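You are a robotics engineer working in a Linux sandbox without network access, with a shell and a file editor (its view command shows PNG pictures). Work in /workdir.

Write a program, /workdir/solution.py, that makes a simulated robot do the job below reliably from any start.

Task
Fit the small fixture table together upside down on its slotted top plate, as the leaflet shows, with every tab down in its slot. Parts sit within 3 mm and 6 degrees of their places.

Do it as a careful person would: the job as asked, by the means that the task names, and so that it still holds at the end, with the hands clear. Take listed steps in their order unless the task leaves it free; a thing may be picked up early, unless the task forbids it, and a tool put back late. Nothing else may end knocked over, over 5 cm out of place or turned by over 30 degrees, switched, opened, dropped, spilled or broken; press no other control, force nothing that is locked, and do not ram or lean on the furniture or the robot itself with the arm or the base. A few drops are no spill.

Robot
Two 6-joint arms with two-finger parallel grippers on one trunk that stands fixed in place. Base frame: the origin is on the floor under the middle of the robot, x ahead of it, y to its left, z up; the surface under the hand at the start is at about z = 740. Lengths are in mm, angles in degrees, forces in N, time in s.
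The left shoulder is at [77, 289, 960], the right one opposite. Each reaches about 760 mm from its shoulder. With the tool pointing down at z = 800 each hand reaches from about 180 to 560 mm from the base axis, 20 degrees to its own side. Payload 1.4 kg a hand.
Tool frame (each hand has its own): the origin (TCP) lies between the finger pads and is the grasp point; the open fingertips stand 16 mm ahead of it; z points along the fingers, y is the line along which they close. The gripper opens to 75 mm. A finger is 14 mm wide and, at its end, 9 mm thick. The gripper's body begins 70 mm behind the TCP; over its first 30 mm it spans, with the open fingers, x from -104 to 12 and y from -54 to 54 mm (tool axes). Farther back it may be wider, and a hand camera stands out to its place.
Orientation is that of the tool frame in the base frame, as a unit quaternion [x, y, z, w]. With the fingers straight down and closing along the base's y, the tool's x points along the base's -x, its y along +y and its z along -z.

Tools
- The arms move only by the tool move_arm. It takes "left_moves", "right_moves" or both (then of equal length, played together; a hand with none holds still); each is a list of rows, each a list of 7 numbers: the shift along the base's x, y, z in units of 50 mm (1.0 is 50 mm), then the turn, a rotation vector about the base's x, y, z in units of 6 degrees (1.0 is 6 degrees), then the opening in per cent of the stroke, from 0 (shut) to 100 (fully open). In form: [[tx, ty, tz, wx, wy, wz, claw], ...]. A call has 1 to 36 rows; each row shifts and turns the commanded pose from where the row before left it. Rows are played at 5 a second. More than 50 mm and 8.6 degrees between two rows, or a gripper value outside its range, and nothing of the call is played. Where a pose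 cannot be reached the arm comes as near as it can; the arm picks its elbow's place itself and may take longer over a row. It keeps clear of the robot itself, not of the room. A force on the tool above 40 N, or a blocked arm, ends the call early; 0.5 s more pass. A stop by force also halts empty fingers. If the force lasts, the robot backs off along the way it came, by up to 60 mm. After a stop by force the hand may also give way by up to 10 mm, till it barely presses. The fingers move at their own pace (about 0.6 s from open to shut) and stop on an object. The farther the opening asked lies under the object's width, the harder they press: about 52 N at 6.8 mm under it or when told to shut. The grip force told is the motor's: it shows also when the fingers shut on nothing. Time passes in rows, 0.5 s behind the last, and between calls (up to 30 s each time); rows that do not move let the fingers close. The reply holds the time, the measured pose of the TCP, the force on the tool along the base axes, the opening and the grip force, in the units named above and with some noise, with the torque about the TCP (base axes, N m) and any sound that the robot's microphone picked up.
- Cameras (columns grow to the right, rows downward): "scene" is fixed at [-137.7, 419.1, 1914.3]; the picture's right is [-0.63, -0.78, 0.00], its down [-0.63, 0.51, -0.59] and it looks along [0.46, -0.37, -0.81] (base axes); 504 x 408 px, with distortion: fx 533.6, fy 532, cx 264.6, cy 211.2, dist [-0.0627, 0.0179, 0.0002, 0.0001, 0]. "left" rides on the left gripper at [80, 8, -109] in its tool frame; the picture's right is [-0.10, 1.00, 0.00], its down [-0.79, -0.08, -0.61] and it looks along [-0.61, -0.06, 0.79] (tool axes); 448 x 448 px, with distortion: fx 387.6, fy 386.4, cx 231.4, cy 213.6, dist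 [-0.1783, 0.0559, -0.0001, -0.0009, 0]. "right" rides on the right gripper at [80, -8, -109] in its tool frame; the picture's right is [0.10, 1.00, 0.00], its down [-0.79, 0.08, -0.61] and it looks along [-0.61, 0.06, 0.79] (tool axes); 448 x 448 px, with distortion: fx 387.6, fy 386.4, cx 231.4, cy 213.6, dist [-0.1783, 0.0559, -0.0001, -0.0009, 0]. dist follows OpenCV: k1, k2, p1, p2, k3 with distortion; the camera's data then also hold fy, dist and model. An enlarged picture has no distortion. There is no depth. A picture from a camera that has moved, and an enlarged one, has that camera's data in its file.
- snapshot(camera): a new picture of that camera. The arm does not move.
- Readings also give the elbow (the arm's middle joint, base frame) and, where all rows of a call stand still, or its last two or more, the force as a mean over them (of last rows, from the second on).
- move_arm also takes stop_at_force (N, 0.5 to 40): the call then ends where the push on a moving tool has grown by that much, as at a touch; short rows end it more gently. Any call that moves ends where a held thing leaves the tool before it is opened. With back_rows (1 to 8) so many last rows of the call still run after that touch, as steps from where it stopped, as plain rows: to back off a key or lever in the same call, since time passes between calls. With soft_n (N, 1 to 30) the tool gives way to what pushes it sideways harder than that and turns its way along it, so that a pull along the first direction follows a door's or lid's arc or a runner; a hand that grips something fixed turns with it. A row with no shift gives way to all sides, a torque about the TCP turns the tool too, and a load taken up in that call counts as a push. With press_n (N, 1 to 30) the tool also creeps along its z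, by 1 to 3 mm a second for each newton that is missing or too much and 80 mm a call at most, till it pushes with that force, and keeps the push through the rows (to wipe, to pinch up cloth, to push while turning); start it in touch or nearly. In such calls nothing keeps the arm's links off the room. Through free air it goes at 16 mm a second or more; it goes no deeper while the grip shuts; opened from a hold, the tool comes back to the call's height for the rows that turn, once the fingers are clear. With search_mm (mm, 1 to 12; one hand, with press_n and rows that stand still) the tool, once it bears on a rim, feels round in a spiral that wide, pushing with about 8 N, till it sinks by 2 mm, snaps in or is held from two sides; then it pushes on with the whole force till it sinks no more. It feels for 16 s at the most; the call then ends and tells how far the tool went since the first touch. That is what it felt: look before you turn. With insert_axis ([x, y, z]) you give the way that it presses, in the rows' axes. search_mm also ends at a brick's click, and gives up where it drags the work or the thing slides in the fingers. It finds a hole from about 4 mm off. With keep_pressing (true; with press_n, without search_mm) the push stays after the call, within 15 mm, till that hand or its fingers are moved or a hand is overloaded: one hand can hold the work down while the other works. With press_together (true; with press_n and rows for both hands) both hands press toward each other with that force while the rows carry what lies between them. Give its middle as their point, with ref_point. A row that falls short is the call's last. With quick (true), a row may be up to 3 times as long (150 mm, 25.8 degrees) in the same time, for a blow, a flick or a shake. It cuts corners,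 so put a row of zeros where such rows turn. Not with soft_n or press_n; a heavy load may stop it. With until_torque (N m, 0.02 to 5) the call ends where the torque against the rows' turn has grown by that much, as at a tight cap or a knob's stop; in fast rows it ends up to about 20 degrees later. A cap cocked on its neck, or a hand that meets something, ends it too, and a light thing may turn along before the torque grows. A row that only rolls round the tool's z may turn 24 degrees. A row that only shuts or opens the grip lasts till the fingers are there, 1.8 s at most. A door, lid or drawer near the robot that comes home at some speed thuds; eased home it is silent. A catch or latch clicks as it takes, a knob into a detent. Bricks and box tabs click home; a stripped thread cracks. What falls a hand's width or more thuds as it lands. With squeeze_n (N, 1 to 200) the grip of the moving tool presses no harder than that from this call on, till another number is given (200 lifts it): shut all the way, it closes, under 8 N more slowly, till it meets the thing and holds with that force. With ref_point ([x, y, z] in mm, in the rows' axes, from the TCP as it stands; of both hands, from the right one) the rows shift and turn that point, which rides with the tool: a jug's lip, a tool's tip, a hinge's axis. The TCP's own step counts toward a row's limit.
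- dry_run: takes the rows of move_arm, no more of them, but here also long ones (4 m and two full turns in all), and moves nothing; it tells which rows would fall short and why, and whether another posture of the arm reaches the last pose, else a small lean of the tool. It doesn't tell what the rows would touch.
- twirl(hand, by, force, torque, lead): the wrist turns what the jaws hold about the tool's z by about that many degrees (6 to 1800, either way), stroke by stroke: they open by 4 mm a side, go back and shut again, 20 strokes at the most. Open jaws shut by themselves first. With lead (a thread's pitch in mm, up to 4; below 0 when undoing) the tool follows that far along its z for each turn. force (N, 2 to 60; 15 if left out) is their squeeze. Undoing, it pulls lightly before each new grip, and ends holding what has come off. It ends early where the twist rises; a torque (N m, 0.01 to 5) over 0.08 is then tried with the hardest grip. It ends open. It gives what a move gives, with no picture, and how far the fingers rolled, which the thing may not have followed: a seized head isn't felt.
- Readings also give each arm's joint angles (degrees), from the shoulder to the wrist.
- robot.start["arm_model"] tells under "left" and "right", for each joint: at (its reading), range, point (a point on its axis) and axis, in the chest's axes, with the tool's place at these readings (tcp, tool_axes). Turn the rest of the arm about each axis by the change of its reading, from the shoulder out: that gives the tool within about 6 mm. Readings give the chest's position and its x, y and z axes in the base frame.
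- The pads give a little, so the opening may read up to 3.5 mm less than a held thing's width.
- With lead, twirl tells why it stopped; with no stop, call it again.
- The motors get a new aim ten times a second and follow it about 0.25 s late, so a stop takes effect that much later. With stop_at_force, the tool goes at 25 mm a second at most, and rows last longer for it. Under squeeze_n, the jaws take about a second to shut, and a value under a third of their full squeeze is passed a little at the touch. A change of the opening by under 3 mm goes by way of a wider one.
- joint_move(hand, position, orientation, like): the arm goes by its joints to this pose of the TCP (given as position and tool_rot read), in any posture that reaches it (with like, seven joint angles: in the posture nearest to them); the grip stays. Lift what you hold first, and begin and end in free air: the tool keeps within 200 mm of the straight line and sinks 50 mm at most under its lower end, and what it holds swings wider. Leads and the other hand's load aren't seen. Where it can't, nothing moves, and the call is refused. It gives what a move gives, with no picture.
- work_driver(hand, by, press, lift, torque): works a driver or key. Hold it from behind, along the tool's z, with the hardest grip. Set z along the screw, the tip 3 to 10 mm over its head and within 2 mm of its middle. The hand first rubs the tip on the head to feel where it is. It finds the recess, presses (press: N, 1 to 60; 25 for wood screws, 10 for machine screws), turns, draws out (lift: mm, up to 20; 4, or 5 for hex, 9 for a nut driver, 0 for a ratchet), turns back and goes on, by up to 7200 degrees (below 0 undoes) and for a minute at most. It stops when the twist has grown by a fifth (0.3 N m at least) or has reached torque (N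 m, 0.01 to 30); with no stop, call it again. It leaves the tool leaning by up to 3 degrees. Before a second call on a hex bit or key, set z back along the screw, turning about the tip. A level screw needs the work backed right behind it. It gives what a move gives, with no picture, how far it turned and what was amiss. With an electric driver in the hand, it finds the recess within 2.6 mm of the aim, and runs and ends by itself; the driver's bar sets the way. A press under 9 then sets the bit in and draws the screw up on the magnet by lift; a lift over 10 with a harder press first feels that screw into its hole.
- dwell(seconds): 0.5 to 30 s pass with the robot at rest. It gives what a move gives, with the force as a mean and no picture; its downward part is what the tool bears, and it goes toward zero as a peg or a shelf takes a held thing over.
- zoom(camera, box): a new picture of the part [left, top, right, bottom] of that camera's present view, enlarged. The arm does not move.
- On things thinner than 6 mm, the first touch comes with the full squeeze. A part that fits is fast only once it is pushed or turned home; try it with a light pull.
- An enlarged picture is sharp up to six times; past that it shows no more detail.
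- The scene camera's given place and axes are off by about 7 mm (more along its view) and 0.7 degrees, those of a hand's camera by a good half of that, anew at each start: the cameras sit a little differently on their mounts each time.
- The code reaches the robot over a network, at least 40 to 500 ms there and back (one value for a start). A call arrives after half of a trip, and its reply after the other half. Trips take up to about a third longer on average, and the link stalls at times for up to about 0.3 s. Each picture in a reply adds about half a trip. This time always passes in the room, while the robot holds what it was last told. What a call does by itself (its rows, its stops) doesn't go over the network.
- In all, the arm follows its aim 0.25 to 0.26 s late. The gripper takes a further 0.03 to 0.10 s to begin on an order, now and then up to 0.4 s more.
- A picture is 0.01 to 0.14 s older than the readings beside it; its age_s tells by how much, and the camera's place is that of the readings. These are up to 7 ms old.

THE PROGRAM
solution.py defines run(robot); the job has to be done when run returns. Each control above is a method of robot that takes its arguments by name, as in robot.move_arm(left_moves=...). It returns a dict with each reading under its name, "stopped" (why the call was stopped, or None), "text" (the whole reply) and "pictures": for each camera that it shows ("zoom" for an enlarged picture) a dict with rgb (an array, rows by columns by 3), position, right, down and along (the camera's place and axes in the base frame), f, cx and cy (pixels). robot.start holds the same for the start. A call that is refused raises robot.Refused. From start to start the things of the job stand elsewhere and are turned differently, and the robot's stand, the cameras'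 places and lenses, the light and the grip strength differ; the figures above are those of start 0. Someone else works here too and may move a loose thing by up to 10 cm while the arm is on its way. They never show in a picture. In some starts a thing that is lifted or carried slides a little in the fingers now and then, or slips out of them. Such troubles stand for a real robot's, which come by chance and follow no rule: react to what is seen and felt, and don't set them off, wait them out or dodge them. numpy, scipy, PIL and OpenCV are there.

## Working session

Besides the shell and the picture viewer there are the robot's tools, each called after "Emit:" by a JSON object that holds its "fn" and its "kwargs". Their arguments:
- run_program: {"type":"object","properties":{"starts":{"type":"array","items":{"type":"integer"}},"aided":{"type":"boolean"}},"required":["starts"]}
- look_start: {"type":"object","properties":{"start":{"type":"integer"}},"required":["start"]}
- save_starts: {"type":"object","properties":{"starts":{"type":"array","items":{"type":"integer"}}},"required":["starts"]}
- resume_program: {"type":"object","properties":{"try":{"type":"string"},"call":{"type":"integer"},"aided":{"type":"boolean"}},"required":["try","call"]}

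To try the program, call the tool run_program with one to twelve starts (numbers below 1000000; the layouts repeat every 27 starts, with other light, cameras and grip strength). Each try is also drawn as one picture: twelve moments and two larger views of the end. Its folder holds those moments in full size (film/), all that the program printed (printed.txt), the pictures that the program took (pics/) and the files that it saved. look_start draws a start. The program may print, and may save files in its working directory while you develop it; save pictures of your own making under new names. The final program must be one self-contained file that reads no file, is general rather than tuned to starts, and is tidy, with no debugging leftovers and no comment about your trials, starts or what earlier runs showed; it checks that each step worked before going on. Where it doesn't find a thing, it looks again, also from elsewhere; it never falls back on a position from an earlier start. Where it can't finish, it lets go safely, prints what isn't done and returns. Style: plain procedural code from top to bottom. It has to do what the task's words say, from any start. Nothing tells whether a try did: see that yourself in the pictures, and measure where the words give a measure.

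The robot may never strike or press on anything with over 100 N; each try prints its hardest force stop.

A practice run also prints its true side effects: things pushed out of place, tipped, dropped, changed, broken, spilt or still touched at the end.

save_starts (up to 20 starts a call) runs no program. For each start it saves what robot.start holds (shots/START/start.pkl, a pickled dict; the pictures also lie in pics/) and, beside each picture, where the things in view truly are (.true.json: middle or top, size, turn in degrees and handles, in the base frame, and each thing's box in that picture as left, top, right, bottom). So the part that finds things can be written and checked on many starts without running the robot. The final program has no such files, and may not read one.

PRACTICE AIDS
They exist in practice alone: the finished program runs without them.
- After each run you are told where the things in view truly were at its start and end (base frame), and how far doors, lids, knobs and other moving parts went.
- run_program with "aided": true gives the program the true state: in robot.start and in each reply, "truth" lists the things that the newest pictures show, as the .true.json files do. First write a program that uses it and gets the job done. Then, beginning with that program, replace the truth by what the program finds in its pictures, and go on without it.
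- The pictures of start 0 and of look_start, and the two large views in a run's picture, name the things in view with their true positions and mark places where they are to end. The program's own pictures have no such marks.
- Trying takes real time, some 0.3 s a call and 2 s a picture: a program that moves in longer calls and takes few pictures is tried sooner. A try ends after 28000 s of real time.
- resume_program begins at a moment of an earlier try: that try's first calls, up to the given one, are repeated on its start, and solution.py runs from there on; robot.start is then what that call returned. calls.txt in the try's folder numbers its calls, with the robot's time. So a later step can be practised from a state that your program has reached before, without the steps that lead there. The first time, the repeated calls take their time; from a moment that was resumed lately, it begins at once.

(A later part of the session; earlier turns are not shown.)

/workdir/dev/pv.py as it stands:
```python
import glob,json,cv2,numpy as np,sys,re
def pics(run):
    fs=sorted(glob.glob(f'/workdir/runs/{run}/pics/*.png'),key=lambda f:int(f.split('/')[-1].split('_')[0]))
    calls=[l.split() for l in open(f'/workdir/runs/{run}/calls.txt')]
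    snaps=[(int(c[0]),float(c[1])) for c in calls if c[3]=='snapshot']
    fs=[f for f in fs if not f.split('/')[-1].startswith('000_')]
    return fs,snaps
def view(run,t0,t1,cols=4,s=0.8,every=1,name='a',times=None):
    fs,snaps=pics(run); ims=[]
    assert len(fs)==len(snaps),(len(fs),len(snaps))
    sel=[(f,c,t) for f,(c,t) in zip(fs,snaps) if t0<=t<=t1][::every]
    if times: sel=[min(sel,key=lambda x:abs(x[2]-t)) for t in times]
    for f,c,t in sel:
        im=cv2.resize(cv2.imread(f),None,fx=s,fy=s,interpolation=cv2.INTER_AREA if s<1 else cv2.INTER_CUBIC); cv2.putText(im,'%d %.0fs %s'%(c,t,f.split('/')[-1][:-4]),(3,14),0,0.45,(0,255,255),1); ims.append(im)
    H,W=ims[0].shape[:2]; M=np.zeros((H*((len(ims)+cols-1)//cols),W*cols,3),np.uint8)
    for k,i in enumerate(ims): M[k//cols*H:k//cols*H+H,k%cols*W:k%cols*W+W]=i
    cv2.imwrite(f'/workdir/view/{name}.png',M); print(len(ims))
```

View /workdir/view/s285.png

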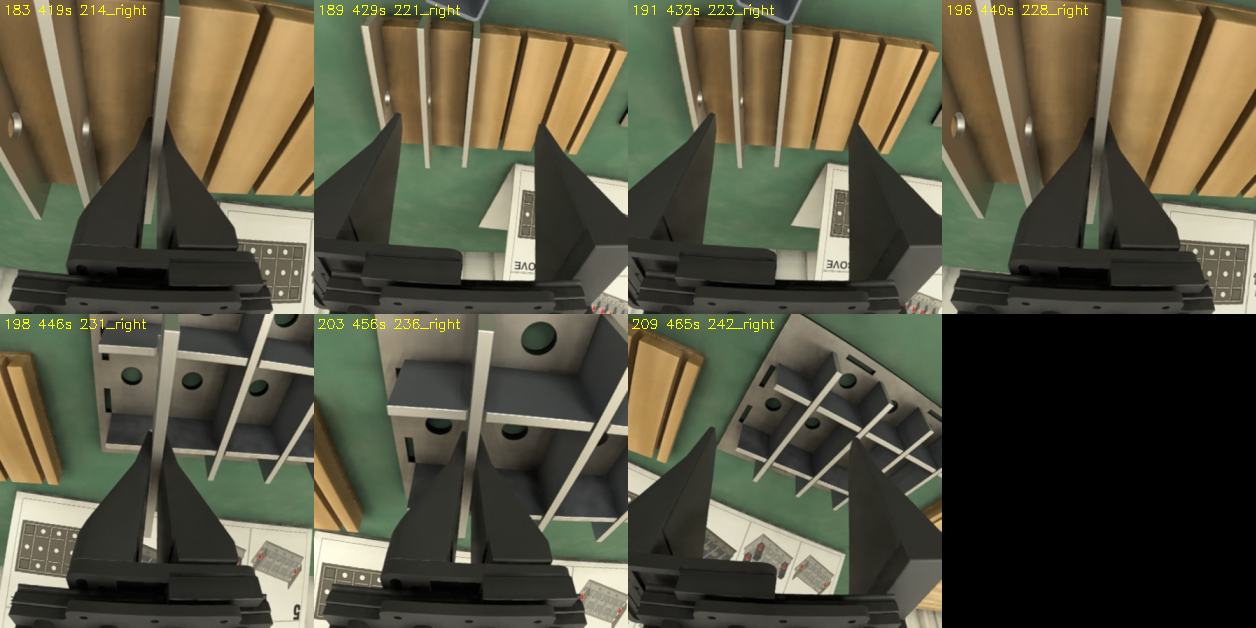

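View /workdir/view/s286.png

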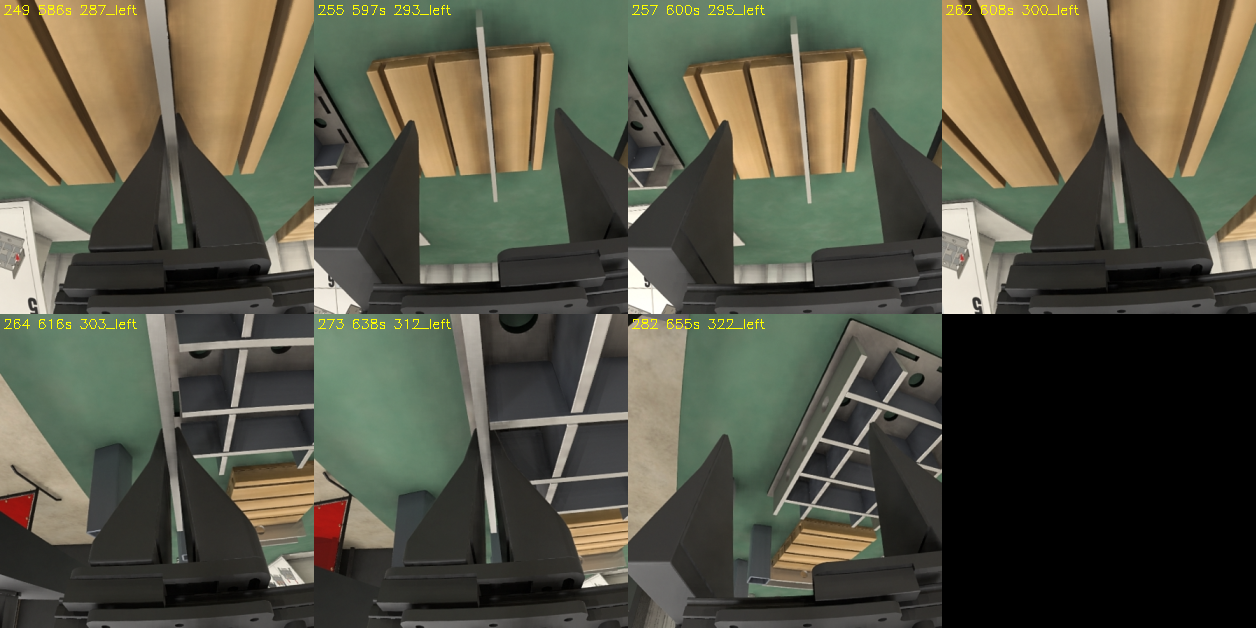

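Emit:
{"fn": "run_program", "kwargs": {"starts": [288,289,290,291,292,293,294,295,296]}}

```text
start 288: the program ran to its end; ended at 856 s after 424 calls; force stops 0; side effects: none; picture: runs/066_start288/film.png
truly, at the start (base frame, mm): long rib middle [504.0, 257.0, 767.0], turned 0.0 degrees; long rib middle [504.0, 211.0, 767.0], turned 0.0 degrees; cross rib middle [544.0, -175.0, 767.0], turned 0.0 degrees; cross rib middle [544.0, -215.0, 767.0], turned 0.0 degrees; cross rib middle [544.0, -255.0, 767.0], turned 0.0 degrees; cross rib middle [544.0, -295.0, 767.0], turned 0.0 degrees; long apron middle [504.0, 349.0, 767.0], turned 0.0 degrees; long apron middle [504.0, 303.0, 767.0], turned 0.0 degrees; short apron middle [544.0, -335.0, 767.0], turned 0.0 degrees; short apron middle [544.0, -375.0, 767.0], turned 0.0 degrees; square leg middle [361.0, 29.0, 785.0], turned -54.0 degrees; square leg middle [371.0, -486.0, 785.0], turned 35.0 degrees; square leg middle [388.0, -406.0, 785.0], turned 95.0 degrees; square leg middle [533.0, -470.0, 785.0], turned 24.0 degrees; drive roll middle [409.0, -625.0, 746.0], turned -90.0 degrees; slotted top plate middle [489.0, 10.0, 743.0], turned -90.0 degrees
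truly, at the end (base frame, mm): long rib middle [528.0, 10.0, 761.0], turned -90.0 degrees; long rib middle [450.0, 10.0, 761.0], turned -90.0 degrees; cross rib middle [489.0, -69.0, 761.0], turned 0.0 degrees; cross rib middle [489.0, 88.0, 761.0], turned 0.0 degrees; cross rib middle [489.0, 36.0, 761.0], turned 0.0 degrees; cross rib middle [489.0, -16.0, 761.0], turned 0.0 degrees; long apron middle [565.0, 10.0, 761.0], turned -90.0 degrees; long apron middle [413.0, 10.0, 761.0], turned -90.0 degrees; short apron middle [489.0, 126.0, 761.0], turned 0.0 degrees; short apron middle [489.0, -106.0, 761.0], turned 0.0 degrees; square leg middle [547.0, 107.0, 791.0], turned 0.0 degrees; square leg middle [432.0, 107.0, 791.0], turned -180.0 degrees; square leg middle [431.0, -88.0, 791.0], turned 90.0 degrees; square leg middle [546.0, -88.0, 791.0], turned 0.0 degrees; drive roll middle [409.0, -625.0, 746.0], turned -90.0 degrees; drive roll middle [409.0, -705.0, 746.0], turned -90.0 degrees
The table is put together.

start 289: the program ran to its end; ended at 855 s after 439 calls; force stops 0; side effects: none; picture: runs/066_start289/film.png
truly, at the start (base frame, mm): long rib middle [404.0, 307.0, 767.0], turned 0.0 degrees; long rib middle [404.0, 261.0, 767.0], turned 0.0 degrees; cross rib middle [444.0, -125.0, 767.0], turned 0.0 degrees; cross rib middle [444.0, -165.0, 767.0], turned 0.0 degrees; cross rib middle [444.0, -205.0, 767.0], turned 0.0 degrees; cross rib middle [444.0, -245.0, 767.0], turned 0.0 degrees; long apron middle [404.0, 399.0, 767.0], turned 0.0 degrees; long apron middle [404.0, 353.0, 767.0], turned 0.0 degrees; short apron middle [444.0, -285.0, 767.0], turned 0.0 degrees; short apron middle [444.0, -325.0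, 767.0], turned 0.0 degrees; square leg middle [217.0, -51.0, 785.0], turned -18.0 degrees; square leg middle [306.0, -264.0, 785.0], turned -77.0 degrees; square leg middle [419.0, -443.0, 785.0], turned -55.0 degrees; square leg middle [313.0, -379.0, 785.0], turned -1.0 degrees; slotted top plate middle [389.0, 60.0, 743.0], turned -90.0 degrees; leaflet middle [707.0, 3.0, 873.0], turned -96.0 degrees
truly, at the end (base frame, mm): long rib middle [426.0, 58.0, 761.0], turned -89.0 degrees; long rib middle [348.0, 57.0, 761.0], turned -89.0 degrees; cross rib middle [389.0, -21.0, 761.0], turned 1.0 degrees; cross rib middle [385.0, 136.0, 761.0], turned 1.0 degrees; cross rib middle [388.0, 31.0, 761.0], turned 1.0 degrees; cross rib middle [386.0, 84.0, 761.0], turned 1.0 degrees; long apron middle [463.0, 59.0, 761.0], turned -89.0 degrees; long apron middle [311.0, 56.0, 761.0], turned -89.0 degrees; short apron middle [390.0, -59.0, 761.0], turned 1.0 degrees; short apron middle [384.0, 174.0, 761.0], turned 1.0 degrees; square leg middle [442.0, 156.0, 791.0], turned 1.0 degrees; square leg middle [446.0, -39.0, 791.0], turned -89.0 degrees; square leg middle [327.0, 154.0, 791.0], turned 90.0 degrees; square leg middle [331.0, -42.0, 791.0], turned 1.0 degrees; drive roll middle [309.0, -575.0, 746.0], turned -90.0 degrees; pressure arm middle [396.0, -600.0, 754.0], turned -86.0 degrees
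The table is put together.

start 290: the program ran to its end; ended at 938 s after 464 calls; force stops 0; side effects: none; picture: runs/066_start290/film.png
truly, at the start (base frame, mm): long rib middle [454.0, 307.0, 767.0], turned 0.0 degrees; long rib middle [454.0, 261.0, 767.0], turned 0.0 degrees; cross rib middle [494.0, -125.0, 767.0], turned 0.0 degrees; cross rib middle [494.0, -165.0, 767.0], turned 0.0 degrees; cross rib middle [494.0, -205.0, 767.0], turned 0.0 degrees; cross rib middle [494.0, -245.0, 767.0], turned 0.0 degrees; long apron middle [454.0, 399.0, 767.0], turned 0.0 degrees; long apron middle [454.0, 353.0, 767.0], turned 0.0 degrees; short apron middle [494.0, -285.0, 767.0], turned 0.0 degrees; short apron middle [494.0, -325.0, 767.0], turned 0.0 degrees; square leg middle [348.0, -172.0, 785.0], turned 145.0 degrees; square leg middle [341.0, -262.0, 785.0], turned -42.0 degrees; square leg middle [312.0, -26.0, 785.0], turned 113.0 degrees; square leg middle [273.0, -322.0, 785.0], turned -93.0 degrees; slotted top plate middle [439.0, 60.0, 743.0], turned -90.0 degrees; drive roll middle [359.0, -575.0, 746.0], turned -90.0 degrees
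truly, at the end (base frame, mm): long rib middle [401.0, 60.0, 761.0], turned -90.0 degrees; long rib middle [478.0, 60.0, 761.0], turned -90.0 degrees; cross rib middle [439.0, 139.0, 761.0], turned 0.0 degrees; cross rib middle [439.0, 86.0, 761.0], turned 0.0 degrees; cross rib middle [439.0, 34.0, 761.0], turned 0.0 degrees; cross rib middle [439.0, -18.0, 761.0], turned 0.0 degrees; long apron middle [363.0, 60.0, 761.0], turned -90.0 degrees; long apron middle [515.0, 60.0, 761.0], turned -90.0 degrees; short apron middle [439.0, -56.0, 761.0], turned 0.0 degrees; short apron middle [439.0, 176.0, 761.0], turned 0.0 degrees; square leg middle [382.0, -38.0, 791.0], turned 90.0 degrees; square leg middle [496.0, -38.0, 791.0], turned -90.0 degrees; square leg middle [497.0, 157.0, 791.0], turned 180.0 degrees; square leg middle [382.0, 158.0, 791.0], turned 90.0 degrees; drive roll middle [359.0, -575.0, 746.0], turned -90.0 degrees; drive roll middle [359.0, -655.0, 746.0], turned -90.0 degrees
205 s: the left arm was stopped: stopped in row 9 (left hand): the held thing left the tool; the commanded pose is now the measured one
The table is put together.

start 291: the program ran to its end; ended at 984 s after 455 calls; force stops 0; side effects: none; picture: runs/066_start291/film.png
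truly, at the start (base frame, mm): long rib middle [454.0, 257.0, 767.0], turned 0.0 degrees; long rib middle [454.0, 211.0, 767.0], turned 0.0 degrees; cross rib middle [494.0, -175.0, 767.0], turned 0.0 degrees; cross rib middle [494.0, -215.0, 767.0], turned 0.0 degrees; cross rib middle [494.0, -255.0, 767.0], turned 0.0 degrees; cross rib middle [494.0, -295.0, 767.0], turned 0.0 degrees; long apron middle [454.0, 349.0, 767.0], turned 0.0 degrees; long apron middle [454.0, 303.0, 767.0], turned 0.0 degrees; short apron middle [494.0, -335.0, 767.0], turned 0.0 degrees; short apron middle [494.0, -375.0, 767.0], turned 0.0 degrees; square leg middle [572.0, -34.0, 785.0], turned -35.0 degrees; square leg middle [314.0, -180.0, 785.0], turned -27.0 degrees; square leg middle [531.0, -428.0, 785.0], turned -77.0 degrees; drive roll middle [359.0, -625.0, 746.0], turned -90.0 degrees; pressure arm middle [446.0, -650.0, 754.0], turned -86.0 degrees; drive roll middle [359.0, -705.0, 746.0], turned -90.0 degrees
truly, at the end (base frame, mm): long rib middle [400.0, 10.0, 761.0], turned -90.0 degrees; long rib middle [478.0, 10.0, 761.0], turned -90.0 degrees; cross rib middle [439.0, 89.0, 761.0], turned 0.0 degrees; cross rib middle [439.0, -69.0, 761.0], turned 0.0 degrees; cross rib middle [439.0, -16.0, 761.0], turned 0.0 degrees; cross rib middle [439.0, 36.0, 761.0], turned 0.0 degrees; long apron middle [530.0, 9.0, 761.0], turned -90.0 degrees; long apron middle [454.0, 303.0, 767.0], turned 0.0 degrees; short apron middle [494.0, -335.0, 767.0], turned 0.0 degrees; short apron middle [494.0, -375.0, 767.0], turned 0.0 degrees; square leg middle [572.0, -34.0, 785.0], turned -35.0 degrees; square leg middle [335.0, -260.0, 785.0], turned -54.0 degrees;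 square leg middle [314.0, -180.0, 785.0], turned -27.0 degrees; square leg middle [531.0, -428.0, 785.0], turned -77.0 degrees; drive roll middle [359.0, -625.0, 746.0], turned -90.0 degrees; pressure arm middle [446.0, -650.0, 754.0], turned -86.0 degrees
477 s: the left arm was stopped: stopped in row 1 (left hand): the held thing left the tool; the commanded pose is now the measured one
501 s: the fingers closed on no long apron
599 s: the fingers closed on no long apron
696 s: the fingers closed on no long apron
791 s: the fingers closed on no long apron
887 s: the fingers closed on no long apron
968 s: a long apron stands high in its seat and can't be gripped
Not fitted: long apron, long apron, short apron, short apron, leg, leg, leg, leg

start 292: the program ran to its end; ended at 954 s after 467 calls; force stops 0; side effects: none; picture: runs/066_start292/film.png
truly, at the start (base frame, mm): long rib middle [504.0, 357.0, 767.0], turned 0.0 degrees; long rib middle [504.0, 311.0, 767.0], turned 0.0 degrees; cross rib middle [544.0, -75.0, 767.0], turned 0.0 degrees; cross rib middle [544.0, -115.0, 767.0], turned 0.0 degrees; cross rib middle [544.0, -155.0, 767.0], turned 0.0 degrees; cross rib middle [544.0, -195.0, 767.0], turned 0.0 degrees; long apron middle [504.0, 449.0, 767.0], turned 0.0 degrees; long apron middle [504.0, 403.0, 767.0], turned 0.0 degrees; short apron middle [544.0, -235.0, 767.0], turned 0.0 degrees; short apron middle [544.0, -275.0, 767.0], turned 0.0 degrees; square leg middle [614.0, -13.0, 785.0], turned -76.0 degrees; square leg middle [354.0, -194.0, 785.0], turned 26.0 degrees; square leg middle [439.0, -332.0, 785.0], turned 141.0 degrees; square leg middle [321.0, 17.0, 785.0], turned -70.0 degrees; slotted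 top plate middle [489.0, 110.0, 743.0], turned -90.0 degrees; drive roll middle [409.0, -525.0, 746.0], turned -90.0 degrees
truly, at the end (base frame, mm): long rib middle [528.0, 110.0, 761.0], turned -90.0 degrees; long rib middle [450.0, 110.0, 761.0], turned -90.0 degrees; cross rib middle [489.0, 189.0, 761.0], turned 0.0 degrees; cross rib middle [489.0, 136.0, 761.0], turned 0.0 degrees; cross rib middle [489.0, 84.0, 761.0], turned 0.0 degrees; cross rib middle [489.0, 32.0, 761.0], turned 0.0 degrees; long apron middle [565.0, 110.0, 761.0], turned -90.0 degrees; long apron middle [413.0, 110.0, 761.0], turned -90.0 degrees; short apron middle [489.0, 226.0, 761.0], turned 0.0 degrees; short apron middle [489.0, -6.0, 761.0], turned 0.0 degrees; square leg middle [431.0, 207.0, 791.0], turned 0.0 degrees; square leg middle [547.0, 12.0, 791.0], turned 90.0 degrees; square leg middle [431.0, 12.0, 791.0], turned 180.0 degrees; square leg middle [547.0, 207.0, 791.0], turned 0.0 degrees; drive roll middle [409.0, -525.0, 746.0], turned -90.0 degrees; drive roll middle [409.0, -605.0, 746.0], turned -90.0 degrees
The table is put together.

start 293: the program ran to its end; ended at 968 s after 427 calls; force stops 0; side effects: none; picture: runs/066_start293/film.png
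truly, at the start (base frame, mm): long rib middle [504.0, 257.0, 767.0], turned 0.0 degrees; long rib middle [504.0, 211.0, 767.0], turned 0.0 degrees; cross rib middle [544.0, -175.0, 767.0], turned 0.0 degrees; cross rib middle [544.0, -215.0, 767.0], turned 0.0 degrees; cross rib middle [544.0, -255.0, 767.0], turned 0.0 degrees; cross rib middle [544.0, -295.0, 767.0], turned 0.0 degrees; long apron middle [504.0, 349.0, 767.0], turned 0.0 degrees; long apron middle [504.0, 303.0, 767.0], turned 0.0 degrees; short apron middle [544.0, -335.0, 767.0], turned 0.0 degrees; short apron middle [544.0, -375.0, 767.0], turned 0.0 degrees; square leg middle [343.0, -113.0, 785.0], turned -91.0 degrees; square leg middle [395.0, -298.0, 785.0], turned 53.0 degrees; square leg middle [352.0, -200.0, 785.0], turned -138.0 degrees; square leg middle [327.0, -335.0, 785.0], turned 56.0 degrees; drive roll middle [409.0, -625.0, 746.0], turned -90.0 degrees; drive roll middle [409.0, -705.0, 746.0], turned -90.0 degrees
truly, at the end (base frame, mm): long rib middle [450.0, 10.0, 761.0], turned -90.0 degrees; long rib middle [528.0, 10.0, 761.0], turned -90.0 degrees; cross rib middle [489.0, 88.0, 761.0], turned 0.0 degrees; cross rib middle [489.0, 36.0, 761.0], turned 0.0 degrees; cross rib middle [489.0, -16.0, 761.0], turned 0.0 degrees; cross rib middle [489.0, -69.0, 761.0], turned 0.0 degrees; long apron middle [413.0, 10.0, 761.0], turned -90.0 degrees; long apron middle [565.0, 10.0, 761.0], turned -90.0 degrees; short apron middle [489.0, -106.0, 761.0], turned 0.0 degrees; short apron middle [489.0, 126.0, 761.0], turned 0.0 degrees; square leg middle [431.0, 108.0, 791.0], turned 0.0 degrees; square leg middle [547.0, -87.0, 791.0], turned 0.0 degrees; square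 leg middle [547.0, 107.0, 791.0], turned -90.0 degrees; square leg middle [432.0, -88.0, 791.0], turned 90.0 degrees; drive roll middle [409.0, -625.0, 746.0], turned -90.0 degrees; drive roll middle [409.0, -705.0, 746.0], turned -90.0 degrees
500 s: the left arm was stopped: stopped in row 10 (left hand): the held thing left the tool; the commanded pose is now the measured one
The table is put together.

start 294: the program ran to its end; ended at 802 s after 404 calls; force stops 0; side effects: none; picture: runs/066_start294/film.png
truly, at the start (base frame, mm): long rib middle [454.0, 257.0, 767.0], turned 0.0 degrees; long rib middle [454.0, 211.0, 767.0], turned 0.0 degrees; cross rib middle [494.0, -175.0, 767.0], turned 0.0 degrees; cross rib middle [494.0, -215.0, 767.0], turned 0.0 degrees; cross rib middle [494.0, -255.0, 767.0], turned 0.0 degrees; cross rib middle [494.0, -295.0, 767.0], turned 0.0 degrees; long apron middle [454.0, 349.0, 767.0], turned 0.0 degrees; long apron middle [454.0, 303.0, 767.0], turned 0.0 degrees; short apron middle [494.0, -335.0, 767.0], turned 0.0 degrees; short apron middle [494.0, -375.0, 767.0], turned 0.0 degrees; square leg middle [318.0, -164.0, 785.0], turned -112.0 degrees; square leg middle [285.0, -432.0, 785.0], turned 28.0 degrees; square leg middle [340.0, -317.0, 785.0], turned -161.0 degrees; square leg middle [390.0, -477.0, 785.0], turned -42.0 degrees; drive roll middle [359.0, -625.0, 746.0], turned -90.0 degrees; slotted top plate middle [439.0, 10.0, 743.0], turned -90.0 degrees
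truly, at the end (base frame, mm): long rib middle [478.0, 10.0, 761.0], turned -90.0 degrees; long rib middle [401.0, 10.0, 761.0], turned -90.0 degrees; cross rib middle [439.0, 36.0, 761.0], turned 0.0 degrees; cross rib middle [439.0, -16.0, 761.0], turned 0.0 degrees; cross rib middle [439.0, 89.0, 761.0], turned 0.0 degrees; cross rib middle [439.0, -69.0, 761.0], turned 0.0 degrees; long apron middle [515.0, 10.0, 761.0], turned -90.0 degrees; long apron middle [363.0, 10.0, 761.0], turned -90.0 degrees; short apron middle [439.0, -106.0, 761.0], turned 0.0 degrees; short apron middle [439.0, 126.0, 761.0], turned 0.0 degrees; square leg middle [497.0, 107.0, 791.0], turned -90.0 degrees; square leg middle [496.0, -88.0, 791.0], turned 90.0 degrees; square leg middle [382.0, 108.0, 791.0], turned -90.0 degrees; square leg middle [381.0, -88.0, 791.0], turned 0.0 degrees; drive roll middle [359.0, -625.0, 746.0], turned -90.0 degrees; drive roll middle [359.0, -705.0, 746.0], turned -90.0 degrees
The table is put together.

start 295: the program ran to its end; ended at 916 s after 404 calls; force stops 0; side effects: none; picture: runs/066_start295/film.png
truly, at the start (base frame, mm): long rib middle [404.0, 307.0, 767.0], turned 0.0 degrees; long rib middle [404.0, 261.0, 767.0], turned 0.0 degrees; cross rib middle [444.0, -125.0, 767.0], turned 0.0 degrees; cross rib middle [444.0, -165.0, 767.0], turned 0.0 degrees; cross rib middle [444.0, -205.0, 767.0], turned 0.0 degrees; cross rib middle [444.0, -245.0, 767.0], turned 0.0 degrees; long apron middle [404.0, 399.0, 767.0], turned 0.0 degrees; long apron middle [404.0, 353.0, 767.0], turned 0.0 degrees; short apron middle [444.0, -285.0, 767.0], turned 0.0 degrees; short apron middle [444.0,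 -325.0, 767.0], turned 0.0 degrees; square leg middle [256.0, -339.0, 785.0], turned 34.0 degrees; square leg middle [224.0, 45.0, 785.0], turned -15.0 degrees; square leg middle [323.0, -115.0, 785.0], turned 132.0 degrees; square leg middle [231.0, -251.0, 785.0], turned -97.0 degrees; drive roll middle [309.0, -575.0, 746.0], turned -90.0 degrees; pressure arm middle [396.0, -600.0, 754.0], turned -86.0 degrees
truly, at the end (base frame, mm): long rib middle [351.0, 60.0, 761.0], turned -90.0 degrees; long rib middle [428.0, 60.0, 761.0], turned -90.0 degrees; cross rib middle [389.0, 34.0, 761.0], turned 0.0 degrees; cross rib middle [389.0, 86.0, 761.0], turned 0.0 degrees; cross rib middle [389.0, 138.0, 761.0], turned 0.0 degrees; cross rib middle [389.0, -19.0, 761.0], turned 0.0 degrees; long apron middle [313.0, 60.0, 761.0], turned -90.0 degrees; long apron middle [465.0, 60.0, 761.0], turned -90.0 degrees; short apron middle [389.0, 176.0, 761.0], turned 0.0 degrees; short apron middle [389.0, -56.0, 761.0], turned 0.0 degrees; square leg middle [446.0, -38.0, 791.0], turned 90.0 degrees; square leg middle [331.0, 157.0, 791.0], turned 0.0 degrees; square leg middle [447.0, 157.0, 791.0], turned -180.0 degrees; square leg middle [332.0, -38.0, 791.0], turned -90.0 degrees; drive roll middle [309.0, -575.0, 746.0], turned -90.0 degrees; pressure arm middle [396.0, -600.0, 754.0], turned -86.0 degrees
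The table is put together.

start 296: the program ran to its end; ended at 996 s after 484 calls; force stops 0; side effects: none; picture: runs/066_start296/film.png
truly, at the start (base frame, mm): long rib middle [504.0, 357.0, 767.0], turned 0.0 degrees; long rib middle [504.0, 311.0, 767.0], turned 0.0 degrees; cross rib middle [544.0, -75.0, 767.0], turned 0.0 degrees; cross rib middle [544.0, -115.0, 767.0], turned 0.0 degrees; cross rib middle [544.0, -155.0, 767.0], turned 0.0 degrees; cross rib middle [544.0, -195.0, 767.0], turned 0.0 degrees; long apron middle [504.0, 449.0, 767.0], turned 0.0 degrees; long apron middle [504.0, 403.0, 767.0], turned 0.0 degrees; short apron middle [544.0, -235.0, 767.0], turned 0.0 degrees; short apron middle [544.0, -275.0, 767.0], turned 0.0 degrees; square leg middle [342.0, -119.0, 785.0], turned 176.0 degrees; square leg middle [340.0, 31.0, 785.0], turned 24.0 degrees; square leg middle [418.0, -265.0, 785.0], turned 4.0 degrees; square leg middle [413.0, -176.0, 785.0], turned -110.0 degrees; drive roll middle [409.0, -525.0, 746.0], turned -90.0 degrees; drive roll middle [409.0, -605.0, 746.0], turned -90.0 degrees
truly, at the end (base frame, mm): long rib middle [450.0, 110.0, 761.0], turned -90.0 degrees; long rib middle [528.0, 110.0, 761.0], turned -90.0 degrees; cross rib middle [489.0, 189.0, 761.0], turned 0.0 degrees; cross rib middle [489.0, 32.0, 761.0], turned 0.0 degrees; cross rib middle [489.0, 136.0, 761.0], turned 0.0 degrees; cross rib middle [489.0, 84.0, 761.0], turned 0.0 degrees; long apron middle [413.0, 110.0, 761.0], turned -90.0 degrees; long apron middle [565.0, 110.0, 761.0], turned -90.0 degrees; short apron middle [489.0, 226.0, 761.0], turned 0.0 degrees; short apron middle [489.0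, -6.0, 761.0], turned 0.0 degrees; square leg middle [546.0, 207.0, 791.0], turned -90.0 degrees; square leg middle [431.0, 207.0, 791.0], turned 90.0 degrees; square leg middle [431.0, 12.0, 791.0], turned 0.0 degrees; square leg middle [546.0, 12.0, 791.0], turned -1.0 degrees; drive roll middle [409.0, -525.0, 746.0], turned -90.0 degrees; drive roll middle [409.0, -605.0, 746.0], turned -90.0 degrees
The table is put together.
```

```bash
cd /workdir; python3 - <<'E'
exec(open('dev/pv.py').read())
view('066_start291',455,600,4,0.7)
E
grep -n "stands high\|closed on no" solution.py; grep -n "^def " solution.py | sed -n 1,200p | tr '\n' ' ' | cut -c1-6000
```

```text
24
1396:    """Where a picture shows a part that is in its seat or stands higher in it, or None."""
1519:        raise Mishap(f"the fingers closed on no {kind}")
1968:        raise Mishap(f"the fingers closed on no fallen {kind}")
2136:        raise Mishap(f"a {kind} stands high in its seat and can't be gripped")
71:def turn(x): 79:def shift(x, y, z, yaw=0.0): 83:def twist(T): 88:def inv(T): 95:def carry(T, points): 99:def yaw_of(T): 103:def level(T, z): 108:def grid(*sides, step=7.0): 114:def frame(axes, origin): 122:def tool_pose(x, y, z, yaw=0.0, tilt=0.0): 127:def read_pose(reply, side): 134:def camera_pose(pic): 144:def make_arm(start, side): 158:def forward(arm, q): 171:def inverse(arm, T): 188:def bearing(arm, point): 194:def joint_load(arm, q): 202:def model_pose(arm, q, load, errors): 208:def true_pose(arm, q): 213:def true_mount(arm): 217:def joints_for(arm, T): 226:def off_stand(T): 232:def slack(arm, q): 242:def at_ease(arm, T): 249:def project(pic, points): 261:def rays(pic, pixels): 268:def on_plane(pic, camera, pixels, z): 274:def sample(image, pixels, order=1): 278:def gripper_mask(arm,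 pic, opening): 294:def prepare(pic, arm, opening): 308:def line(a, b, across, step, signed=0): 316:def rectangle(x, y, z, long_x, long_y, step, sense=1, signed=0, trim=0.8): 324:def moved(T, model): 328:def plate_model(): 345:def top_model(kind, step=4): 357:def box_of(kind, T): 363:def unblocked(points, eye, boxes, margin=1.2): 374:def in_sight(pic, pixels, border=4): 380:def edge_pixels(pic, T, model): 392:def search(pic, T, model, spans): 412:def find_edges(pic, pixels, normal, signed, reach): 427:def refine(pic, T, model, prior, spread, reaches=(4, 3, 2, 2)): 450:def span(reach, step): 455:def lay_flat(pic, z, step, channel): 468:def band_pass(image, seen, fine, coarse): 475:def plate_pattern(yaw, step, size): 490:def find_plate(pic): 511:def find_fingertips(arm, pics): 528:def peaks(score, least, apart): 534:def fit_top(pic, kind, T, reach, boxes=(), height=1.5): 549:def leg_guesses(pic): 568:def leg_is_plain(pic, T): 578:def nearest_views(pics, point, count): 584:def find_legs(pics): 598:def ridge(image, step): 604:def sheet_guesses(pic): 621:def strip_profile(pic, T, boxes): 649:def sheet_scores(profile): 667:def find_sheets(pics, boxes): 689:def sort_sheets(sheets, kinds, known, missed): 704:def place_sheet(pic, kind, expected, boxes): 717:def lying(kind): 724:def face_model(kind): 735:def face_points(kind): 741:def not_steel(red, green, blue): 746:def face_guesses(pic, kind, near, reach): 769:def fit_face(pic, kind, T, boxes, slant): 792:def hand_points(opening): 803:def part_points(kind): 810:def gap(points, boxes): 816:def in_hand(arm): 821:def way_up(arm, T, points): 832:def lifted(arm, q, points): 841:def play(job, arm, rows): 855:def joints_now(job, arm): 860:def where(job, arm): 865:def opening_now(job, arm): 869:def step_between(A, B): 873:def steer(job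, arm, keys, rest=0, speed=40): 890:def loaded(arm, q, force=(0, 0, 0), at=(0, 0, 0), torque=(0, 0, 0)): 900:def aim_for(arm, T, **push): 907:def settle(job, arm, T, gain=0.6): 912:def travel(job, arm, T, opening=None): 937:def set_claw(job, arm, opening): 942:def outward(arm): 946:def nearer_arm(job, place): 950:def fan_pose(arm, heading, radius, z, tilt): 955:def park(job, arm): 961:def take_turn(job, arm): 969:def look(job, arm): 981:def within_reach(arm, T): 990:def fan_views(job, arm, second): 1005:def sight_plate(job, arm, pic): 1018:def forget_sights(job): 1024:def calibrate(job): 1049:def study_plate(job, arm): 1067:def bare_spots(job, pics): 1089:def off_plate(job, T): 1093:def may_be_loose(job, score, T, seated): 1100:def lacking(job): 1106:def look_closer(job, sheet, kind, boxes): 1122:def tell_sheets(job, sheets, boxes): 1134:def take_stock(job, pics): 1151:def survey(job): 1175:def see_plate(job, arm, pic): 1205:def seats_of(kind): 1212:def free_seats(job, kind): 1217:def fitted_boxes(job): 1221:def loose_boxes(job, but=None): 1225:def standing_boxes(job): 1229:def grip_pose(kind, grip): 1237:def width_of(kind): 1241:def stance(job, arm, part, pose, grip, margin): 1269:def handiest(options): 1275:def stances(job, part, pose, margin): 1281:def best_move(job, part, takes, puts): 1291:def resting_places(job, part): 1301:def relay(job, part, takes, puts): 1316:def clear_away(job, leg, move): 1329:def plan_move(job, kind): 1357:def next_move(job, kind): 1370:def face(pose, like, kind): 1376:def view_of(arm, kind, pose, headings): 1388:def go_to_view(job, arm, kind, pose, headings): 1395:def find_in_seat(job, pic, kind, seat, least=0.6): 1410:def find_loose(job, pic, part, expected): 1426:def inspect(job, arm, part, expected): 1444:def strike_off(job, part): 1448:def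 held_model(kind): 1458:def fit_held(pic, kind, prior): 1469:def see_held(arm, pic, least): 1488:def has_swung(arm): 1494:def holds(job, arm, width): 1498:def pick(job, arm, move): 1528:def let_go(job, arm): 1544:def foot_of(kind): 1548:def tool_for(arm, goal, offset): 1558:def offset_of(kind, pose, goal): 1562:def offset_now(job, arm, goal): 1566:def feel(job, arm, goal, *steps, on=0.0): 1578:def hover(job, arm, goal, offset): 1584:def wiggle(job, arm, goal, at, strength, lean=1.0): 1594:def height_of(kind, at): 1599:def slide_in(job, arm, goal, attempt, rim=TAB): 1638:def is_caught(job, arm, goal): 1646:def scrape(job, arm, goal, at, strength): 1656:def sink(job, arm, goal, at): 1670:def drop_into_notches(job, arm, goal): 1677:def drop_into_cell(job, arm, goal, attempt): 1688:def sight_seat(job, arm, T): 1708:def see_seat(job, arm, seat, like): 1717:def may_let_go(job, arm, goal, at, attempt): 1731:def lift_out(job, arm, goal, above): 1736:def fit_in(job, arm, seat, goal): 1760:def set_down(job, arm, goal): 1779:def obstacles(job, margin): 1786:def bedded(job, pic, kind, top): 1798:def best_face(job, pic, kind, guesses): 1816:def find_fallen(job, kind, place): 1833:def see_fallen(job, arm, kind, top): 1851:def room_to_pinch(job, T, width): 1859:def overlap(points, boxes): 1864:def on_tips(tilt): 1869:def pinches(arm, kind, top): 1884:def best_pinch(job, kind, top): 1897:def best_touch(job, kind, top, way, boxes): 1912:def plan_shove(job, kind, top): 1930:def shove_clear(job, kind, top): 1952:def pinch(job, arm, kind, T, pose, width): 1976:def lay_down(job, arm): 1
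```

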